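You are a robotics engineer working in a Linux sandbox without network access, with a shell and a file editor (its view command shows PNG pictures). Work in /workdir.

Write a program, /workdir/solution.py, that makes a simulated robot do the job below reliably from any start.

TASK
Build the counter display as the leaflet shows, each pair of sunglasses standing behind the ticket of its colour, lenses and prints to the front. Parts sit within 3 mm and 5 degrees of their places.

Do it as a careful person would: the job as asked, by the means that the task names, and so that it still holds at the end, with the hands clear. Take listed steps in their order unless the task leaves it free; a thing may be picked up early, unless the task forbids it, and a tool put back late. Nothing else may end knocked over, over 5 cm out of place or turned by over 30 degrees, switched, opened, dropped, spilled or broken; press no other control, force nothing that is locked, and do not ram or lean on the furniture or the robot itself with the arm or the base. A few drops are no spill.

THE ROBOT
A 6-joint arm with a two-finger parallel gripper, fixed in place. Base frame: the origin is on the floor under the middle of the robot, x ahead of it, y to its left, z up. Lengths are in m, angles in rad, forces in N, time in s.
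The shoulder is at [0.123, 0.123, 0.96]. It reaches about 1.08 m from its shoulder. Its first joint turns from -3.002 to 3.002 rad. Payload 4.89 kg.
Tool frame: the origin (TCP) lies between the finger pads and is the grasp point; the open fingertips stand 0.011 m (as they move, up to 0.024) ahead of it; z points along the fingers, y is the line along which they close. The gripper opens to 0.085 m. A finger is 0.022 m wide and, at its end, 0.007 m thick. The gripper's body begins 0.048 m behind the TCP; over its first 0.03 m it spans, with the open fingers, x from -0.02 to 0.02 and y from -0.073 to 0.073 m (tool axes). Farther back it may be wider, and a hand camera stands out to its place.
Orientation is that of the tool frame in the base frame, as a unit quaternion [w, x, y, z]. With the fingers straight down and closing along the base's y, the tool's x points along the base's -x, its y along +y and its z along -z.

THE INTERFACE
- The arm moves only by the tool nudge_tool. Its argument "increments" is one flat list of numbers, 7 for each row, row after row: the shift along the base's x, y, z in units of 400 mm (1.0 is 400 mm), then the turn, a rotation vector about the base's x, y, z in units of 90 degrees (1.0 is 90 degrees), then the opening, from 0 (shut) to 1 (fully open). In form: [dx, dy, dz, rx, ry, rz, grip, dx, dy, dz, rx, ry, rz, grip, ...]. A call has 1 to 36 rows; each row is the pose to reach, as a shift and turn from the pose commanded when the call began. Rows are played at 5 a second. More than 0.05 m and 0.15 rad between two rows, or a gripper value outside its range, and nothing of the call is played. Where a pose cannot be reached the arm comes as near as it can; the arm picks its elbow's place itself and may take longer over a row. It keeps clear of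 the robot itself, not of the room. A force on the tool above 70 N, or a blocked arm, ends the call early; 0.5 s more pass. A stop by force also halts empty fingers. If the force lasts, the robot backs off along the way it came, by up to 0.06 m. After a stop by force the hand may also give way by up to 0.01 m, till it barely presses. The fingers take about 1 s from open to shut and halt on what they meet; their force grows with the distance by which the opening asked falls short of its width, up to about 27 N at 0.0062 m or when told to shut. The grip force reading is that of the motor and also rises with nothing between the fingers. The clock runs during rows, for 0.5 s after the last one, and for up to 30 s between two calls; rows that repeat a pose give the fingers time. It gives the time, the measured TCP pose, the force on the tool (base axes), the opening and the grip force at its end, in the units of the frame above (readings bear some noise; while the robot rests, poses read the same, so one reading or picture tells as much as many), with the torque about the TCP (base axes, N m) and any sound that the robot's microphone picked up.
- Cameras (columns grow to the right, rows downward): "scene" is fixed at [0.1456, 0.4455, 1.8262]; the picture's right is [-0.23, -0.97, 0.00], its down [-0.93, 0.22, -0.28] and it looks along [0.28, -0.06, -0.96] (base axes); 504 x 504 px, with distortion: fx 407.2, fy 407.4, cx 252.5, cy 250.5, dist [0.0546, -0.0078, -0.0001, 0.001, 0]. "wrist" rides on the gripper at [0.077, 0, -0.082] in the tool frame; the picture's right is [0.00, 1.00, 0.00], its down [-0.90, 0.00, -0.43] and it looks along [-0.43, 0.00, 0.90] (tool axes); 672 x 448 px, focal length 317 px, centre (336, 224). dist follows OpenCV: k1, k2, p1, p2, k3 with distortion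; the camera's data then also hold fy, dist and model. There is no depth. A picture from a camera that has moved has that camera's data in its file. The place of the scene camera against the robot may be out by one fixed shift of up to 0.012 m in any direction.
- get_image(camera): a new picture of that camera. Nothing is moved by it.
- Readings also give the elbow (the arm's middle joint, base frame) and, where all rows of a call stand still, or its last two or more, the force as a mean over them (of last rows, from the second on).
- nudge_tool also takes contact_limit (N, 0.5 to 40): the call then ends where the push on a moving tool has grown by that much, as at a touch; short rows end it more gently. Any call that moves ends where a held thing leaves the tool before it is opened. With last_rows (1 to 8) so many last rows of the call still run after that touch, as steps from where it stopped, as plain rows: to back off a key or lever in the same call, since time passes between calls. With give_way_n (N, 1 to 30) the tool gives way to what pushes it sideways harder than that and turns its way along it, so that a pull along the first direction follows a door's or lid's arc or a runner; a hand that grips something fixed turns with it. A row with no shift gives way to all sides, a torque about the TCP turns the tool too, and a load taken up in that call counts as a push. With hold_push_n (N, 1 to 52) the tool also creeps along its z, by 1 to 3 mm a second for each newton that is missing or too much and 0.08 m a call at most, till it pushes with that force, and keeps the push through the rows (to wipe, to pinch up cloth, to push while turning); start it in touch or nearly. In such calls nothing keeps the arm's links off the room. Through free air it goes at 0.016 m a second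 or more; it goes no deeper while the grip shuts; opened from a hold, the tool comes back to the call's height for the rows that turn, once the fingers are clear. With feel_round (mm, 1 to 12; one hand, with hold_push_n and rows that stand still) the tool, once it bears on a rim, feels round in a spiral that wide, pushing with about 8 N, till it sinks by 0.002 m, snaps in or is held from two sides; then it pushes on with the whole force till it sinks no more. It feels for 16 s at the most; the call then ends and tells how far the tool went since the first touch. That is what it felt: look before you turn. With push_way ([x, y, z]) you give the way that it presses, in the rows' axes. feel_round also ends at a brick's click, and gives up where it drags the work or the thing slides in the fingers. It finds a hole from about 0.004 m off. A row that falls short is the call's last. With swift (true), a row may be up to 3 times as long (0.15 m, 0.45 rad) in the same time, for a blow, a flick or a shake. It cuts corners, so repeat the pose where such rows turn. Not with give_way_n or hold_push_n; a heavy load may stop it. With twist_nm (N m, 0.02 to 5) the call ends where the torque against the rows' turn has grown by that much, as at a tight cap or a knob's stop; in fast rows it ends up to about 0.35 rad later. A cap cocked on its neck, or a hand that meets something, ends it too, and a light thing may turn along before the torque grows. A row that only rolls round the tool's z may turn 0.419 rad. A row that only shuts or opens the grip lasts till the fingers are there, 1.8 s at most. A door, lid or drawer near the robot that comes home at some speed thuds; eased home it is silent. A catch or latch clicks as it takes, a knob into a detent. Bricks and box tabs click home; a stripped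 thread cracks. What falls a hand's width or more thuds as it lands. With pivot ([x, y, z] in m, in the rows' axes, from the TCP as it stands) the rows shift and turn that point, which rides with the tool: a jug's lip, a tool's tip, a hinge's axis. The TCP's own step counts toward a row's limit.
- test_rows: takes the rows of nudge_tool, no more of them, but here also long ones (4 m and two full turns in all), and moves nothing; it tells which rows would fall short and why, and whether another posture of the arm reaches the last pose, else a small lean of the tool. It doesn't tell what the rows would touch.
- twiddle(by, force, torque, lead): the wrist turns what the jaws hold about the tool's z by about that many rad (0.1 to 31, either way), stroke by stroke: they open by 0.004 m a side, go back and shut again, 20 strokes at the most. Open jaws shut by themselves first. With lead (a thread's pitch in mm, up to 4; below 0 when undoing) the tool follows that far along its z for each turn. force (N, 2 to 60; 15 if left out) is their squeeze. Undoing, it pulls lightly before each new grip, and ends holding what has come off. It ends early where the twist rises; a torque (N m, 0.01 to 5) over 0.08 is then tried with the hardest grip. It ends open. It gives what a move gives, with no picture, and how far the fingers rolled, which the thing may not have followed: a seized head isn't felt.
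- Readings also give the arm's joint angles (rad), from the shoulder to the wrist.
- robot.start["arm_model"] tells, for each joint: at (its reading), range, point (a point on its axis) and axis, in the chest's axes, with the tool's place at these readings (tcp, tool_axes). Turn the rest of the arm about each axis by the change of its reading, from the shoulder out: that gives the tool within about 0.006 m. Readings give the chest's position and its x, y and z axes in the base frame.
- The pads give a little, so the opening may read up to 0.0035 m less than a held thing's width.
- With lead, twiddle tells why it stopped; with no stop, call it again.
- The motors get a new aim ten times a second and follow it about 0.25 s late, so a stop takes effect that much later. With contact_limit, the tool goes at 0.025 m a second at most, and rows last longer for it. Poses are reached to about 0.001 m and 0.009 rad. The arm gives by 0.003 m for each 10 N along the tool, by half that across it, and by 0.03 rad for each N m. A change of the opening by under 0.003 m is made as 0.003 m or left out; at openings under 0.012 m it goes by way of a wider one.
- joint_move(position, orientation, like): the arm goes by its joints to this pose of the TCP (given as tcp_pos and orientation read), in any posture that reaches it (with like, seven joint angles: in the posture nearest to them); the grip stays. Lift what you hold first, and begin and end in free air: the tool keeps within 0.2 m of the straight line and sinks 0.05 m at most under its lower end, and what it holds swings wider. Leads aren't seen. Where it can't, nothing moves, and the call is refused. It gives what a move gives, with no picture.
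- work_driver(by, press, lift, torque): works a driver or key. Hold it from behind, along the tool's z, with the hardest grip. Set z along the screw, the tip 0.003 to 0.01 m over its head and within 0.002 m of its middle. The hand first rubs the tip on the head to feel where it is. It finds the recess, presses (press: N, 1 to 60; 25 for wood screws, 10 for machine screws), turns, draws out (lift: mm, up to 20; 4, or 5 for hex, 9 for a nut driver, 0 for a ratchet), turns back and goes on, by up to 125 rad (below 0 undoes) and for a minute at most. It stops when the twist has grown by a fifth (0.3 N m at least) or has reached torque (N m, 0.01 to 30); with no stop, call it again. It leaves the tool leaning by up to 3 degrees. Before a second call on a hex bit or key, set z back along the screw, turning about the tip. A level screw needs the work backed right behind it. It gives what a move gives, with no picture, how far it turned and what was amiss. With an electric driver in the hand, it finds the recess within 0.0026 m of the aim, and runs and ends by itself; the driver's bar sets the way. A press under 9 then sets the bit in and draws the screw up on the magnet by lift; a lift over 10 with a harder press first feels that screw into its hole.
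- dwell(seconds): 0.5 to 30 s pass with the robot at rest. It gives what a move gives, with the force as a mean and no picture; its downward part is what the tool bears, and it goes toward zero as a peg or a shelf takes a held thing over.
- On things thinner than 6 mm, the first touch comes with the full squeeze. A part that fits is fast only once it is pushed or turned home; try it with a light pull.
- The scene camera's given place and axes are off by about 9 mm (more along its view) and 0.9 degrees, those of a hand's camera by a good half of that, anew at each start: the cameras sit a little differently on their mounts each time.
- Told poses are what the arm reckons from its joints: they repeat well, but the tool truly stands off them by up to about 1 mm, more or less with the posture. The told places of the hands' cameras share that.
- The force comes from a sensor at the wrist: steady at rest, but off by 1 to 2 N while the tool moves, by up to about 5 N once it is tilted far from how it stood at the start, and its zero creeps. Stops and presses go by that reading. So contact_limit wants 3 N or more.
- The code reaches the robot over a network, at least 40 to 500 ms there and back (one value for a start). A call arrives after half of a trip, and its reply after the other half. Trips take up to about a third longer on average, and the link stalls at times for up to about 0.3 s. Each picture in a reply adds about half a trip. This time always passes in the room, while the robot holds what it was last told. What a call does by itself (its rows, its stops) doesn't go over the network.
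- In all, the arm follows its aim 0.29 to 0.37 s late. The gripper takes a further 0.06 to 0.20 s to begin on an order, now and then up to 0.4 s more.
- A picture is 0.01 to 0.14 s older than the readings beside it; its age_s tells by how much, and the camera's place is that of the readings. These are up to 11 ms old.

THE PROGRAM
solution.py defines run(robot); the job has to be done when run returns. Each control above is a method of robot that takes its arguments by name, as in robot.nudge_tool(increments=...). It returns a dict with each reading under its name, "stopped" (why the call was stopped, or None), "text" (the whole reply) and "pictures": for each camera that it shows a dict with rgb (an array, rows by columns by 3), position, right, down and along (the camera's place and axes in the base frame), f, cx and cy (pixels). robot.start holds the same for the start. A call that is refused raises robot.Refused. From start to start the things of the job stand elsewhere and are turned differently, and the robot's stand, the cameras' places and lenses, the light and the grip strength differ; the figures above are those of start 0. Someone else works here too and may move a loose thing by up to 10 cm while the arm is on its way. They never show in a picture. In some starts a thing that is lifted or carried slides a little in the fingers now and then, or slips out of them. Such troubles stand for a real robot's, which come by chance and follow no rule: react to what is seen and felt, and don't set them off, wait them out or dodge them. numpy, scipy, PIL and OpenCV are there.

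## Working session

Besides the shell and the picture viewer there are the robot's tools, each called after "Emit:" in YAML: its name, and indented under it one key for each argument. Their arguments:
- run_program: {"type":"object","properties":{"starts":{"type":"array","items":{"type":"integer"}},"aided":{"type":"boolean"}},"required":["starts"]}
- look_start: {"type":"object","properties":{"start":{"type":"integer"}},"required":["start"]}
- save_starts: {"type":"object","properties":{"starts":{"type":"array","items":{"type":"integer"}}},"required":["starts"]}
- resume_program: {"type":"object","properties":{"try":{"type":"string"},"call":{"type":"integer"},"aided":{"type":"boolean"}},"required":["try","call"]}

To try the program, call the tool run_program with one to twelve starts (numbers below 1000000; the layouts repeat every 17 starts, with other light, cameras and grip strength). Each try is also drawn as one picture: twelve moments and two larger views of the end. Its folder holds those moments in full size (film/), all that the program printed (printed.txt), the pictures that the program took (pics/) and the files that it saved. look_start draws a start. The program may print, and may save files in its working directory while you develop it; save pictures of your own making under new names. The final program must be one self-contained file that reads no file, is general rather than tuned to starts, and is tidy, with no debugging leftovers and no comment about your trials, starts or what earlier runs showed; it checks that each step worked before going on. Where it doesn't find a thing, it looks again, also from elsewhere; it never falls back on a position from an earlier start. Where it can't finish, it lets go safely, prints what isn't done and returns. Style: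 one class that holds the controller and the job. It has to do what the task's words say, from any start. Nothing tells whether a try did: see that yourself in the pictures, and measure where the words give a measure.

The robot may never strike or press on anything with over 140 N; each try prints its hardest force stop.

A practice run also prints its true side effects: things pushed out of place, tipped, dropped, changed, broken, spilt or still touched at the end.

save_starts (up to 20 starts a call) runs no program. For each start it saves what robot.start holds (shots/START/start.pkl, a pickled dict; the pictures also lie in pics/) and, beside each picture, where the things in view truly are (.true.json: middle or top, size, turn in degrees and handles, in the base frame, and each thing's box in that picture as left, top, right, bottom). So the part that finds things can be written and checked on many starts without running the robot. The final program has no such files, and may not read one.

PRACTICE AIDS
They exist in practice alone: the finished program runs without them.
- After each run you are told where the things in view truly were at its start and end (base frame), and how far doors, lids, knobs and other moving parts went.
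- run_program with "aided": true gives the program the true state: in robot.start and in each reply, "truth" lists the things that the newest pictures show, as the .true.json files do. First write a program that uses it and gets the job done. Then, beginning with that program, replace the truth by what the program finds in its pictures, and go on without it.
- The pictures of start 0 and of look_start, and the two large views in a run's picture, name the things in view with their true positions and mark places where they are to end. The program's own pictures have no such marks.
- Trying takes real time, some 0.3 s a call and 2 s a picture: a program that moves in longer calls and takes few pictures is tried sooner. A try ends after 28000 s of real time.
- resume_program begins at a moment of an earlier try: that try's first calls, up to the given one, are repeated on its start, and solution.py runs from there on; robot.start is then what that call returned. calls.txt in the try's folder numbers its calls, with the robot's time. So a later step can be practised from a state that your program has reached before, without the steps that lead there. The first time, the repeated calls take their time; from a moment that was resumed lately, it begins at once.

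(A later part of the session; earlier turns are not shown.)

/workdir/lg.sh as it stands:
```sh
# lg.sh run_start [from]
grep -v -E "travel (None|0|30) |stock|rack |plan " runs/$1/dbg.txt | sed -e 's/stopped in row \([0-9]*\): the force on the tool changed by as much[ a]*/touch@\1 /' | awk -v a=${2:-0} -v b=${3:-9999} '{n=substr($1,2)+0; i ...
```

Emit:
resume_program:
  try: "022_start64"
  call: 144
  aided: true

```text
start 64: the program ran to its end; ended at 479 s after 92 calls; force stops 0; side effects: none; picture: runs/024_start64/film.png
truly, at the start (base frame, m): display base middle [0.477, 0.572, 0.751], turned -48.0 degrees; short post middle [0.739, 0.068, 0.763], turned 55.0 degrees; display cradle middle [0.083, 0.643, 0.751], turned 117.0 degrees; blue ticket middle [0.298, 0.389, 0.757], turned -42.0 degrees; blue sunglasses middle [0.621, 0.315, 0.764], turned -43.0 degrees; short post middle [0.564, 0.157, 0.763], turned -75.0 degrees; display cradle middle [0.167, 0.69, 0.751], turned -45.0 degrees; yellow ticket middle [0.254, 0.429, 0.757], turned -42.0 degrees; yellow sunglasses middle [0.672, 0.397, 0.764], turned -85.0 degrees; tall post middle [0.742, 0.208, 0.794], turned -37.0 degrees; display cradle middle [0.232, 0.772, 0.751], turned -28.0 degrees; pink ticket middle [0.209, 0.469, 0.757], turned -42.0 degrees; pink sunglasses middle [0.511, 0.242, 0.764], turned -13.0 degrees; tall post middle [0.772, 0.248, 0.794], turned -37.0 degrees; display cradle middle [0.395, 0.892, 0.751], turned 12.0 degrees; green ticket middle [0.343, 0.348, 0.757], turned -42.0 degrees
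truly, at the end (base frame, m): display base middle [0.477, 0.572, 0.751], turned -48.0 degrees; short post middle [0.739, 0.068, 0.763], turned 55.0 degrees; display cradle middle [0.083, 0.643, 0.751], turned 117.0 degrees; blue ticket middle [0.298, 0.389, 0.757], turned -42.0 degrees; blue sunglasses middle [0.621, 0.315, 0.764], turned -43.0 degrees; short post middle [0.564, 0.157, 0.763], turned -75.0 degrees; display cradle middle [0.167, 0.69, 0.751], turned -45.0 degrees; yellow ticket middle [0.254, 0.429, 0.757], turned -42.0 degrees; yellow sunglasses middle [0.672, 0.397, 0.764], turned -85.0 degrees; tall post middle [0.692, 0.242, 0.748], turned 150.0 degrees; display cradle middle [0.232, 0.772, 0.751], turned -28.0 degrees; pink ticket middle [0.209, 0.469, 0.757], turned -42.0 degrees; pink sunglasses middle [0.511, 0.242, 0.764], turned -13.0 degrees; tall post middle [0.432, 0.646, 0.794], turned 42.0 degrees; display cradle middle [0.395, 0.892, 0.751], turned 12.0 degrees; green ticket middle [0.343, 0.348, 0.757], turned -42.0 degrees
```

```bash
cd /workdir; ls; cat resume.txt; sh lg.sh 024_start64 | cut -c1-260 | head -120
```

```text
K1.npy
__pycache__
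base1.npy
core.py
dbg.py
dev.py
e1.py
e10.py
e11.py
e2.py
e3.py
e4.py
e5.py
e6.py
e7.py
e8.py
e9.py
ed.py
exp1.py
explore.py
eye1.npy
g1.py
g2.py
g3.py
g4.py
g5.py
g6.py
g_S.pkl
g_items.pkl
g_p.npy
g_p2.npy
h1.py
h2.py
h3.py
h4.py
h5.py
he1.npy
hset.pkl
hset.py
k1.py
k2.py
lg.sh
m1.py
m2.py
m3.py
m4.py
m5.py
m6.py
m7.py
main.py
main_v1.py
mk.sh
mont.py
off.py
p1.py
p1_v2.py
p1_v3.py
p1_v4.py
p1_v5.py
p1_v6.py
p1_v7.py
p2.py
p2_v2.py
p2_v3.py
p2_v4.py
p2_v5.py
p2_v6.py
p2_v7.py
p3_v2.py
p3_v3.py
p3_v4.py
p3_v5.py
p3_v6.py
p3_v7.py
part1.py
part2.py
part3.py
pics
poses1.pkl
q1.py
rec.py
resume.txt
runs
shots
show.py
sm.py
sm.sh
solution.py
stage.py
start0
sx.sh
t1.py
t10.py
t11.py
t12.py
t13.py
t14.py
t15.py
t16.py
t17.py
t18.py
t19.py
t2.py
t20.py
t21.py
t3.py
t4.py
t5.py
t6.py
t7.py
t8.py
t9.py
te.py
tr.py
truth.py
v
viz.py
wrapper.py
z1.py
z2.py
dict(state='022_start64/state144',seats=[4,5])
#1 ===== tall post None [-85.0 16.0 6.00]
#8 NOTE recover (0.51 0.67 853 None [0.00 -37.1 -38.6] [-1.00 0.00 -0.00]) (0.61 0.63 851 None [0.65 -37.5 -38.9] [-1.00 -0.00 0.00])
#14 NOTE recover (0.59 0.67 823 None [0.21 -0.40 -0.23] [-1.00 -0.00 0.00]) (0.57 0.62 824 None [0.24 -0.42 -0.11] [-1.00 -0.00 -0.00])
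#14 SETBACK no way was found to stand the tall post up
#14 ===== tall post None [-85.0 16.0 6.00]
#21 NOTE recover (0.50 0.68 851 None [-0.02 0.31 -39.1] [-1.00 0.00 -0.00]) (0.56 0.63 848 None [-0.01 0.20 -38.5] [-1.00 0.00 -0.00])
#27 NOTE recover (0.52 0.66 864 None [-50.5 33.0 -39.0] [-1.00 0.00 -0.00]) (0.54 0.60 865 None [-50.5 32.7 -37.6] [-1.00 0.10 -0.00])
#33 NOTE recover
#39 NOTE recover (0.59 0.46 116 None [-282.2 19.8 -31.6] [-0.80 -0.60 0.10])
#45 NOTE recover
#51 NOTE recover
#57 NOTE recover
#63 NOTE recover (0.59 0.48 753 None [133.9 37.0 -39.2] [-1.00 -0.00 -0.00])
#69 NOTE recover (0.63 0.68 840 None [-24.8 -100.6 -38.7] [-1.00 -0.00 0.00]) (0.63 0.63 820 None [-24.6 -100.6 -38.6] [-1.00 -0.10 0.00])
#69 SETBACK the tall post was not found again
#69 ===== tall post None [-85.0 16.0 6.00]
#71 grasp 3.98 [2.15 -0.00 90.3] 8.00 38.0
#73 pregrasp 0.89 242 [-0.30 1.29 0.03] [0.73 -0.05 0.93]
#76 gripped 16.0 16.0 [0.80 0.30 1.10] [0.00 0.33 0.47]
#77 anchor 0.87 155 [0.11 0.66 0.00] -0.00
#79 held tall post  (0.62 0.75 [-0.06 0.04 0.02] -0.16) 
#79 travel 70 0 1.50 [17.8 17.4]
#81 held tall post  (0.58 0.80 [-0.01 0.00 -0.12] -0.03) 
#83 held tall post  (0.55 0.84 [-0.02 0.00 -0.09] -0.05) 
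#83 base 0.86 224 [0.50 -0.06 0.30] -0.04
#85 align [0.17 0.63 -0.19]
#86 align [-0.03 -0.27 0.01]
#87   move touch@24 [0.27 -0.17 6.31] gap 16.0 F [0.50 -0.10 1.00] ()
#87 insert (0 0) 0.31 [0.50 -0.10 1.00] [0.15 0.08 0.31]
#92 base 0.75 452 [-0.29 -0.02 -0.27] -0.03
#92 placed tall post 485 (0.86 0.49 [-0.26 0.22 0.12] [0.06 -0.03 0.86]) (0.86 0.49 [-0.26 0.22 0.12] [0.06 -0.03 0.86])
#92 SETBACK the tall post is lost
#92 SETBACK the tall post is lost
#92 SETBACK the tall post is lost
#92 SETBACK the tall post is lost
#92 SETBACK the tall post is lost
#92 SETBACK the tall post is lost
#92 SETBACK the tall post is lost
#92 SETBACK the tall post is lost
```

```bash
cd /workdir; wc -l part1.py part2.py part3.py; cat part1.py
```

```text
   392 part1.py
   481 part2.py
   896 part3.py
  1769 total
"""Builds the sunglasses counter display that the leaflet shows.

All lengths are in mm and all poses are 4 x 4 matrices in the robot's base frame.
A part's own frame has x to the right, y to the back and z up from its underside.

The hand camera is calibrated on the display's base. Each part is found by its colour and then
fitted by its edges. A grasp is chosen that is free and within reach both where the part lies and
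where it goes. Over its seat, part and seat are measured in one picture; the part is then lowered
by feel, let go and looked at again.
"""
import itertools
from types import SimpleNamespace

import cv2
import numpy as np
from scipy.optimize import least_squares, linear_sum_assignment, minimize
from scipy.spatial.transform import Rotation
from dbg import DBG

DEG = np.pi / 180


class Record(SimpleNamespace):
    """Named fields, compared by identity."""
    __eq__, __ne__, __hash__ = object.__eq__, object.__ne__, object.__hash__


class Setback(Exception):
    """A step did not work."""


# ---------------------------------------------------------------- poses

def pose(x=0.0, y=0.0, z=0.0, yaw=0.0):
    c, s = np.cos(yaw), np.sin(yaw)
    return np.array([[c, -s, 0, x], [s, c, 0, y], [0, 0, 1, z], [0, 0, 0, 1.0]])


def twist(v):
    """The pose of a shift v[:3] and a rotation vector v[3:]; also for rows of them."""
    v = np.asarray(v, float)
    T = np.zeros(v.shape[:-1] + (4, 4))
    T[..., :3, :3] = Rotation.from_rotvec(v[..., 3:6]).as_matrix()
    T[..., :3, 3] = v[..., :3]
    T[..., 3, 3] = 1
    return T


def turn(axis, angle):
    return twist(np.r_[0, 0, 0, np.eye(3)["xyz".index(axis)] * angle])


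def inv(T):
    return np.linalg.inv(T)


def apply(T, P):
    return np.asarray(P, float) @ T[:3, :3].T + T[:3, 3]


def yaw_of(T):
    return np.arctan2(T[1, 0], T[0, 0])


def rotvec(T):
    return Rotation.from_matrix(T[..., :3, :3]).as_rotvec()


def shifted(T, d):
    U = T.copy()
    U[:3, 3] += d
    return U


def raised(T, dz):
    return shifted(T, (0, 0, dz))


def apart(A, B):
    return np.linalg.norm(A[..., :3, 3] - B[..., :3, 3], axis=-1)


def angle(A, B):
    return np.linalg.norm(rotvec(A @ inv(B)), axis=-1)


DOWN = np.diag([-1.0, 1, -1, 1])
MOUNT = pose(77, 0, -81.7, 90 * DEG) @ turn("x", -25.5 * DEG)
ON_SIDE, ON_FACE = turn("y", 90 * DEG), turn("x", 90 * DEG)
TABLE_GUESS = 740.0


# ---------------------------------------------------------------- shapes

def block(w, d, z0, z1, x=0.0, y=0.0):
    return [[x - w / 2, y - d / 2, z0], [x + w / 2, y + d / 2, z1]]


def rim(w, d, z, x=0.0, y=0.0):
    c = [(x + a * w / 2, y + b * d / 2, z) for a, b in ((-1, -1), (1, -1), (1, 1), (-1, 1))]
    return [(c[i], c[(i + 1) % 4]) for i in range(4)]


def corners(w, d, z0, z1):
    return [((a * w / 2, b * d / 2, z0), (a * w / 2, b * d / 2, z1)) for a in (-1, 1) for b in (-1, 1)]


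def cuboid(w, d, h):
    return rim(w, d, 0) + rim(w, d, h) + corners(w, d, 0, h)


def shape(name, lines, boxes, step, **more):
    """Points, directions and radii along a thing's edges and round bars, the boxes that it fills, and how it is handled.

    tone, bar, level: its material, and its outline (length, width, free margin) from above at that height.
    turns: in how many ways it fits its seat. sided: its outline tells front from back.
    lettering: half width, bottom and top of the print on its front.
    play: how it may shift and lean in a rack, as the spans and steps of a search and the spreads of a fit.
    grips: (yaw of the jaws, x, y, z of the pads' middle, how far the fingertips pass that point, cost).
    falls: the turns by which it may lie after a fall.
    """
    points, directions = [], []
    for line in lines:
        a, b = (np.r_[end, 0.0][:4] for end in line)
        length = np.linalg.norm((b - a)[:3])
        n = max(1, round(length / step))
        inset = 0 if a[3] else min(1.2 / length, 0.2)
        points.append(a + (b - a) * (inset + (1 - 2 * inset) * (np.arange(n)[:, None] + 0.5) / n))
        directions.append(np.tile((b - a)[:3] / length, (n, 1)))
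    points, boxes = np.vstack(points), np.array(boxes, float)
    return Record(**dict(dict(tone=None, turns=1, sided=False, lettering=None, screens=boxes, falls=()), **more), name=name, boxes=boxes,
                  P=points[:, :3], R=points[:, 3], D=np.vstack(directions), size=boxes[:, 1].max(0) - boxes[:, 0].min(0))


def outline(form, eye):
    """Points and directions along a shape's edges; those of its round bars depend on the eye's place."""
    if not form.R.any():
        return form.P, form.D
    rays = form.P - eye
    across = np.cross(form.D, rays)
    across *= (form.R / np.linalg.norm(across, axis=1))[:, None]
    P = np.vstack([rays + across, rays - across])
    passing = (rays ** 2).sum(1) - (P @ rays.T) ** 2 / (P ** 2).sum(1)[:, None]
    free = (passing > np.maximum(form.R - 0.4, 0) ** 2 - 1e-3).all(1)
    return P[free] + eye, np.vstack([form.D, form.D])[free]


def peg_play(height):
    return (1, 1, 0, 9 / height, 9 / height, 0), (1, 1, 1, 1.3 / height, 1.3 / height, 1), (0.6, 0.6, 0.4, 0.01, 0.01, 0.02)


def post(name, height):
    top = rim(16, 16, height) + rim(10, 10, height + 8.6) + rim(7.2, 7.2, height + 10)
    lines = cuboid(16, 16, height) + top + corners(10, 10, height, height + 8.6)
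    return shape(name, lines, [block(16, 16, 0, height), block(10, 10, height, height + 8.6)], 1.5,
                 tone="metal", bar=(15, 15, 8), level=height + 4, turns=4, play=peg_play(height), falls=[ON_SIDE],
                 grips=[(yaw, 0, 0, height - down, 9, cost) for yaw in (0, 90) for down, cost in ((11, 0), (6, 0.6))])


def upright():
    half = [(-9, -6), (9, -6), (9, -3.3), (3.5, -3.3), (3.5, 3.3), (9, 3.3)]
    top = [(s * x, s * y, 166) for s in (1, -1) for x, y in half]
    lines = list(zip(top, top[1:] + top[:1])) * 2 + rim(20, 14, 164.9) + rim(20, 14, 0) * 2 + corners(20, 14, 0, 164.9)
    boxes = [block(20, 3.4, 0, 166, 0, s * 5.3) for s in (-1, 1)] + [block(8, 14, 0, 166)]
    return shape("upright", lines, boxes, 2.0, screens=np.array([block(20, 14, 0, 164.9), block(18, 12, 0, 166)]),
                 tone="metal", bar=(20, 14, 8), level=166, turns=2, play=peg_play(166), falls=[ON_SIDE, ON_SIDE @ turn("z", 90 * DEG)],
                 grips=[(yaw, 0, 0, 146, 12, yaw / 90) for yaw in (0, 90)])


def sunglasses():
    lens = [(7.8, 34, 3.2), (13.2, 42, 3.1), (23.5, 44.4, 3.1), (46.3, 44.6, 3.1), (57, 42, 3), (60.4, 32.6, 3.1), (59.4, 20, 2.9),
            (55.6, 8.5, 2.3), (47, 3, 2.1), (35, 2, 2), (24.5, 3, 2.1), (15.6, 10, 2.4), (11, 20, 2.4), (7.8, 34, 3.2)]
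    brow = [(12, 37.2, 3.3), (22, 40.5, 3.3), (35, 41.2, 3.3), (48, 40.3, 3.3), (57, 37.3, 3.3)]
    bridge = [(0, 33, 2.1), (8, 31.3, 2.1)]
    temples = [[(-64, 1.8, 33.5), (25, 10.1, 33.5), (43.6, 10.7, 26.5), (57.7, 11.2, 16), (69.7, 11.3, 5.5)],
               [(64, 1.8, 33.5), (-25, 3, 33.5), (-45, 2.6, 27.5), (-57.3, 2.4, 16), (-69.8, 2, 5.5)]]
    chains = [[(s * x, -10.2, z, r) for x, z, r in chain] for s in (-1, 1) for chain in (lens, brow, bridge)]
    chains += [[(*point, 1.8) for point in temple] for temple in temples]
    ends = [(w, d, h, s * x, y, z) for s in (-1, 1)
            for w, d, h, x, y, z in ((7.8, 11.7, 10, 66.2, -7, 29.9), (5, 4.5, 5, 66.5, 1.1, 33.5))]
    lines = [line for chain in chains for line in zip(chain, chain[1:])]
    lines += [np.add(line, end[3:]) for end in ends for line in cuboid(*end[:3])]
    screens = [block(w, d, z, z + h, x, y) for w, d, h, x, y, z in ends] + [block(38, 1, 9, 38, s * 35, -10.2) for s in (-1, 1)]
    return shape("sunglasses", lines, [block(144, 26, 0, 40), block(126, 6, 0, 47, 0, -10)], 2.0, screens=np.array(screens),
                 sided=True, bar=(140, 20, 12), level=32, falls=[ON_FACE],
                 grips=[(0, x, 0.04 * x - 1.25, 35, past, cost + 6 * (x == 0)) for x in (-24, 24, 0) for past, cost in ((9, 0), (6, 0.6))])


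HOLES = [(x, y, w, d) for s in (-1, 1)
         for x, y, w, d in ((85 * s, -56, 16.6, 16.6), (85 * s, 16, 16.6, 16.6), (75 * s, 74, 20.6, 14.6))]
BASE = shape("base", rim(350, 190, 22) + [e for x, y, w, d in HOLES for e in rim(w, d, 20.8, x, y) * 2],
             [block(350, 190, 0, 20.6)], 3.0, sided=True, tone="wood", bar=(350, 190, 25), level=22)
SLOT = rim(38.6, 5.6, 22, 0, -19.5)
CRADLE = shape("cradle", cuboid(162, 51, 22) + rim(162, 51, 12) + rim(156, 33, 20.6, 0, 6) + SLOT * 3 + (SLOT * 2 + rim(162, 51, 22))[1::2] * 2
               + rim(12, 12, 0, 0, 6) * 4,
               [block(162, 51, 0, 20.6)], 2.0, sided=True, tone="white", bar=(162, 51, 8), level=21, falls=[ON_FACE @ ON_FACE, ON_FACE, inv(ON_FACE), ON_SIDE, inv(ON_SIDE)],
               grips=[(0, x, 0, z, 8, abs(x) / 8 + (z - 12) / 7) for x in (0, -12, 12, -25, 25, -40, 40) for z in (12, 16)])
HEADER = shape("header", cuboid(196, 26, 36) + (rim(22, 16, 0, -75) + rim(22, 16, 0, 75)) * 3, [block(196, 26, 0, 36)], 2.0,
               tone="wood", bar=(196, 28, 12), level=30, falls=[ON_FACE, ON_FACE @ ON_FACE, ON_SIDE],
               lettering=(75, 8, 28), grips=[(0, 0, 0, z, past, cost) for z, past, cost in ((20, 11, 0), (26, 11, 0.6), (30, 6, 4))])
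MIRROR = shape("mirror", cuboid(140, 3, 138) + rim(140, 3, 138)[1::2] * 5 + rim(140, 3, 0)[1::2] * 3, [block(140, 3, 0, 138)], 2.0, turns=2, falls=[ON_FACE],
               play=((3, 0, 0, 0.07, 0, 0.012), (1, 1, 1, 0.007, 1, 0.012), (1, 0.5, 0.5, 0.02, 0.001, 0.01)),
               grips=[(0, 0, 0, z, 11, (118 - z) / 50) for z in (118, 98, 87, 80)])
TICKET = shape("ticket", cuboid(36, 3, 24) + (rim(36, 3, 24)[1::2] + rim(36, 3, 0)[1::2]) * 2, [block(36, 3, 0, 24)], 1.0, bar=(36, 6, 8), level=20,
               play=((2, 0, 0, 0.33, 0, 0.03), (1, 1, 1, 0.03, 1, 0.03), (0.6, 0.15, 0.2, 0.03, 0.005, 0.015)),
               falls=[ON_FACE, ON_SIDE], lettering=(13, 2, 23), grips=[(0, 0, 0, 19, 7, 0), (0, 0, 0, 19, 4, 0.6)])
TALL_POST, SHORT_POST, UPRIGHT, GLASSES = post("tall post", 86), post("short post", 36), upright(), sunglasses()
POST_RACK = shape("post rack", cuboid(300, 50, 20), [block(300, 50, 0, 20)], 3.0, tone="slate", bar=(300, 50, 15), level=18)
TICKET_RACK = shape("ticket rack", cuboid(240, 32, 12), [block(240, 32, 0, 12)], 3.0, tone="slate", bar=(240, 32, 12), level=11)
STAND = shape("mirror stand", cuboid(160, 56, 24) + rim(144, 7, 24), [block(160, 56, 0, 24)], 3.0,
              tone="slate", bar=(160, 54, 12), level=20)
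RACKS = {POST_RACK: [(pose(x, 0, 6, np.pi / 2), (UPRIGHT, TALL_POST)) for x in range(-125, 126, 50)],
         TICKET_RACK: [(pose(x, 0, 5), (TICKET,)) for x in (-90, -30, 30, 90)], STAND: [(pose(z=6), (MIRROR,))]}
REST = pose(0, -20, 22)
SHEET = pose(z=45) @ turn("x", 60 * DEG)
PLAN = shape("plan", apply(SHEET, rim(126, 68.4, 0)), [block(126, 1, -2, -1)], 2.0, tone="wood", bar=(126, 70, 12), level=45)
EDGE = shape("table's edge", [((-200, 0, 0), (200, 0, 0))], [block(2000, 900, -50, -6, 0, 450)], 3.0)
PLAN_SCALE = 126 / 350
LEAFLET = np.array([block(440, 316, -60, 0, -98, 102)])

# The ranges of tints(), less those of the table, that each material takes.
TONES = {"white": ((-0.16, 0.07), (0.08, 0.36), (-0.22, 9)), "metal": ((-0.2, 0.03), (0.09, 0.36), (-0.5, 9)),
         "slate": ((-0.3, -0.06), (0.13, 0.42), (-1.1, -0.08)), "wood": ((0.13, 0.8), (-0.45, 0.15), (-1.7, 0.1)),
         "pink": ((0.18, 9), (0.17, 9), (-9, 9)), "yellow": ((0.04, 0.42), (-9, -0.33), (-9, 9)),
         "blue": ((-9, -0.07), (0.42, 9), (-9, 9)), "green": ((-9, -0.18), (-0.9, 0.1), (-9, 9))}
COLOURS = ("pink", "yellow", "blue", "green")

# Where a part is tried, beside its measured seat; the seat is measured anew before each round.
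AIMS = [[(0, 0)], [(0, 0), (1.2, 0), (-1.2, 0), (0, 1.2), (0, -1.2)], [(0, 0), (2.4, 0), (-2.4, 0), (0, 2.4), (0, -2.4)],
        [(1.5, 1.5), (-1.5, -1.5), (1.5, -1.5), (-1.5, 1.5), (3.6, 0), (-3.6, 0)]]


def fingertip(gap):
    """How far the fingertips stand ahead of the tool's origin."""
    return np.sqrt(57.5 ** 2 - (gap / 2 - 5.5) ** 2) - 33


def hand_boxes(gap):
    """The boxes that the hand fills: six for the fingers, eight for their links, then palm and camera."""
    h, t = gap / 2, fingertip(gap)
    swing = 0.58 - np.arcsin((h - 5.5) / 57.5)
    joint, knuckle = np.array([h + 25.5, t - 51]), np.array([30.6, -83.5]) + 31.7 * np.array([np.cos(swing), np.sin(swing)])
    parts = [(h, h + 7.5, 11, t - 38, t), (h + 3, h + 14, 8, t - 38, t - 12), (h + 1, h + 24, 14, t - 50, t - 33)]
    for s in (0, 1 / 3, 2 / 3, 1):
        y, z = joint + s * (knuckle - joint)
        parts.append((min(h + 1, h + 1 + s * (5 - h)), y + 6.5, 20, z - 9, z + 7))
    return np.array([block(2 * w, b - a, z0, z1, 0, s * (a + b) / 2) for a, b, w, z0, z1 in parts for s in (-1, 1)]
                    + [block(40, 40, -76, -48), block(80, 80, -200, -76), block(60, 64, -125, -70, 70)])


def hidden(eye, P, boxes, margin):
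    """Which of the points lie behind a box, seen from the eye."""
    d = P - eye
    d = np.where(abs(d) < 1e-9, 1e-9, d)[:, None]
    a, b = (boxes[:, 0] - margin - eye) / d, (boxes[:, 1] + margin - eye) / d
    near, far = np.minimum(a, b).max(2), np.maximum(a, b).min(2)
    return ((near < far) & (near < 1) & (far > 0)).any(1)


def solids(T, boxes):
    """The middle poses and half sizes of boxes given in the frames T."""
    frames = np.tile(np.eye(4), (len(boxes), 1, 1))
    frames[:, :3, 3] = boxes.mean(1)
    return T[..., None, :, :] @ frames, (boxes[:, 1] - boxes[:, 0]) / 2


def gaps(A, a, B, b):
    """The least distance, or a little less, from each of the boxes (A, a) to any of the boxes (B, b)."""
    A, a = A[..., None, :3, :].astype(np.float32), a[..., None, :].astype(np.float32)
    B, b = B[:, :3].astype(np.float32), b.astype(np.float32)
    R = abs(A[..., :3].swapaxes(-1, -2) @ B[..., :3])
    d = (B[..., 3] - A[..., 3])[..., None]
    own = abs((d * A[..., :3]).sum(-2)) - a - (R * b[:, None]).sum(-1)
    other = abs((d * B[..., :3]).sum(-2)) - b - (R * a[..., None]).sum(-2)
    return np.maximum(own, other).max(-1).min(-1)


def thing_at(form, T, colour=None, on=None, **more):
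    """A thing of the job.

    on, slot, sunk: the rack or base that carries it, its pose on that, and how deep it sits.
    home: the same for the rack that it came from. origin: where it was last picked up.
    astray: it has to be searched for. failed: the grasps that did not work on it.
    """
    return Record(**dict(dict(slot=None, sunk=0.0, home=None), **more), form=form, T=T, origin=T, colour=colour, on=on, astray=False, failed=[])


def extent(form, T):
    """The lowest and the highest corner of the upright box round a shape at T."""
    P = apply(T, [corner for box in form.boxes for corner in itertools.product(*box.T)])
    return np.array([P.min(0), P.max(0)])


def middle(form, T):
    """The level frame at the middle of a shape, with its x along the longest side that shows from above."""
    along = T[:2, np.argmax(form.size * np.linalg.norm(T[:2, :3], axis=0) * (1.1, 1, 0.9))]
    return pose(*apply(T, (0, 0, form.size[2] / 2)), np.arctan2(along[1], along[0]))


def stands(T):
    return T[2, 2] > np.cos(25 * DEG)


def overlap(form, T, other):
    return gaps(*solids(T, form.boxes), *solids(other.T, other.form.boxes)).min() < -5


# ---------------------------------------------------------------- pictures

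def sample(image, uv):
    flat = uv.reshape(-1, 2).astype(np.float32)
    n = len(flat)
    flat = np.vstack([flat, np.zeros((1024 - n % 1024, 2), np.float32)]).reshape(-1, 1024, 2)
    out = cv2.remap(image, flat, None, cv2.INTER_LINEAR, borderMode=cv2.BORDER_REPLICATE)
    return out.reshape(-1, *image.shape[2:])[:n].reshape(*uv.shape[:-1], *image.shape[2:])


def pixels(view, C):
    """Pixel places of points given in the camera's frame."""
    xy = C[..., :2] / np.maximum(C[..., 2:], 1e-3)
    if view.dist is not None:
        r2 = np.minimum((xy ** 2).sum(-1, keepdims=True), 2.0)
        xy = xy * (1 + view.dist[0] * r2 + view.dist[1] * r2 ** 2)
    return xy * view.f + view.centre


def in_picture(view, uv, border=4):
    h, w = view.rgb.shape[:2]
    return (uv[..., 0] > border) & (uv[..., 0] < w - 1 - border) & (uv[..., 1] > border) & (uv[..., 1] < h - 1 - border)


def tints(rgb):
    """Log ratios of red and of blue to green, and log brightness."""
    log = np.log(rgb + 6)
    return np.stack([log[..., 0] - log[..., 1], log[..., 2] - log[..., 1], log[..., 1]], -1)


def ramp(x, lo, hi):
    return np.clip((x - lo) / (hi - lo), 0, 1)


def edge_offsets(view, uv, normal, reach):
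    """How far along its normal the nearest strong edge lies from each point, and its strength."""
    s = np.arange(-reach - 1, reach + 1.01, 0.5)
    line = uv[:, None] + s[:, None] * normal[:, None]
    along = (normal[:, ::-1] * (1, -1))[:, None]
    profile = sum(sample(view.smooth, line + k * along) for k in (-1.2, 0, 1.2)) / 3
    g = np.linalg.norm(profile[:, 2:] - profile[:, :-2], axis=2) / (profile[:, 1:-1].mean((1, 2))[:, None] + 30)
    s, a, b, c = s[2:-2], g[:, :-2], g[:, 1:-1], g[:, 2:]
    peaks = (b >= a) & (b > c)
    k = np.argmax(peaks * np.sqrt(b) * np.exp(-0.5 * (s / (0.7 * reach)) ** 2), axis=1)
    a, b, c, peak = (m[np.arange(len(k)), k] for m in (a, b, c, peaks))
    return s[k] + 0.25 * (a - c) / np.minimum(a - 2 * b + c, -1e-9) * peak, b * peak


def slopes(view, blur):
    """The picture's structure tensor at that blur, relative to its brightness."""
    if blur not in view.slopes:
        image = cv2.GaussianBlur(view.rgb, (0, 0), blur)
        gain = (max(blur, 1.0) / (image.mean(2, keepdims=True) + 30)).astype(np.float32)
        gx, gy = (cv2.Sobel(image, -1, dx, 1 - dx, ksize=1) * gain / 2 for dx in (1, 0))
        view.slopes[blur] = np.stack([(gx * gx).sum(2), (gx * gy).sum(2), (gy * gy).sum(2)], -1)
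    return view.slopes[blur]


def find_bars(evidence, cell, length, width, ring, count):
    """The places (column, row, yaw, score) where a bar of that size best fits a map."""
    half = int(np.hypot(length / 2 + ring, width / 2 + ring) / cell) + 2
    X, Y = np.meshgrid(*[np.arange(-half, half + 1) * cell] * 2)
    best, best_yaw = np.full(evidence.shape, -9, np.float32), np.zeros(evidence.shape)
    step = min(15 * DEG, 0.6 * width / length, 4 * cell / length)
    for yaw in np.arange(0, np.pi / (2 if length == width else 1), step):
        out = np.maximum(abs(X * np.cos(yaw) + Y * np.sin(yaw)) - length / 2,
                         abs(Y * np.cos(yaw) - X * np.sin(yaw)) - width / 2)
        inside = np.clip(0.5 - out / cell, 0, 1)
        around = np.clip(0.5 - (out - ring) / cell, 0, 1) - inside
        kernel = (inside / inside.sum() - around / around.sum()).astype(np.float32)
        score = cv2.filter2D(evidence, -1, kernel, borderType=cv2.BORDER_CONSTANT)
        best_yaw[score > best] = yaw
        best = np.maximum(best, score)
    found = []
    rows, columns = np.indices(best.shape)
    for _ in range(count):
        row, column = np.unravel_index(np.argmax(best), best.shape)
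        yaw = best_yaw[row, column]
        found.append((column, row, yaw, best[row, column]))
        dx, dy = (columns - column) * cell, (rows - row) * cell
        best[(abs(dx * np.cos(yaw) + dy * np.sin(yaw)) < 0.6 * length + 8)
             & (abs(dy * np.cos(yaw) - dx * np.sin(yaw)) < 0.6 * width + 8)] = -9
    return found
```

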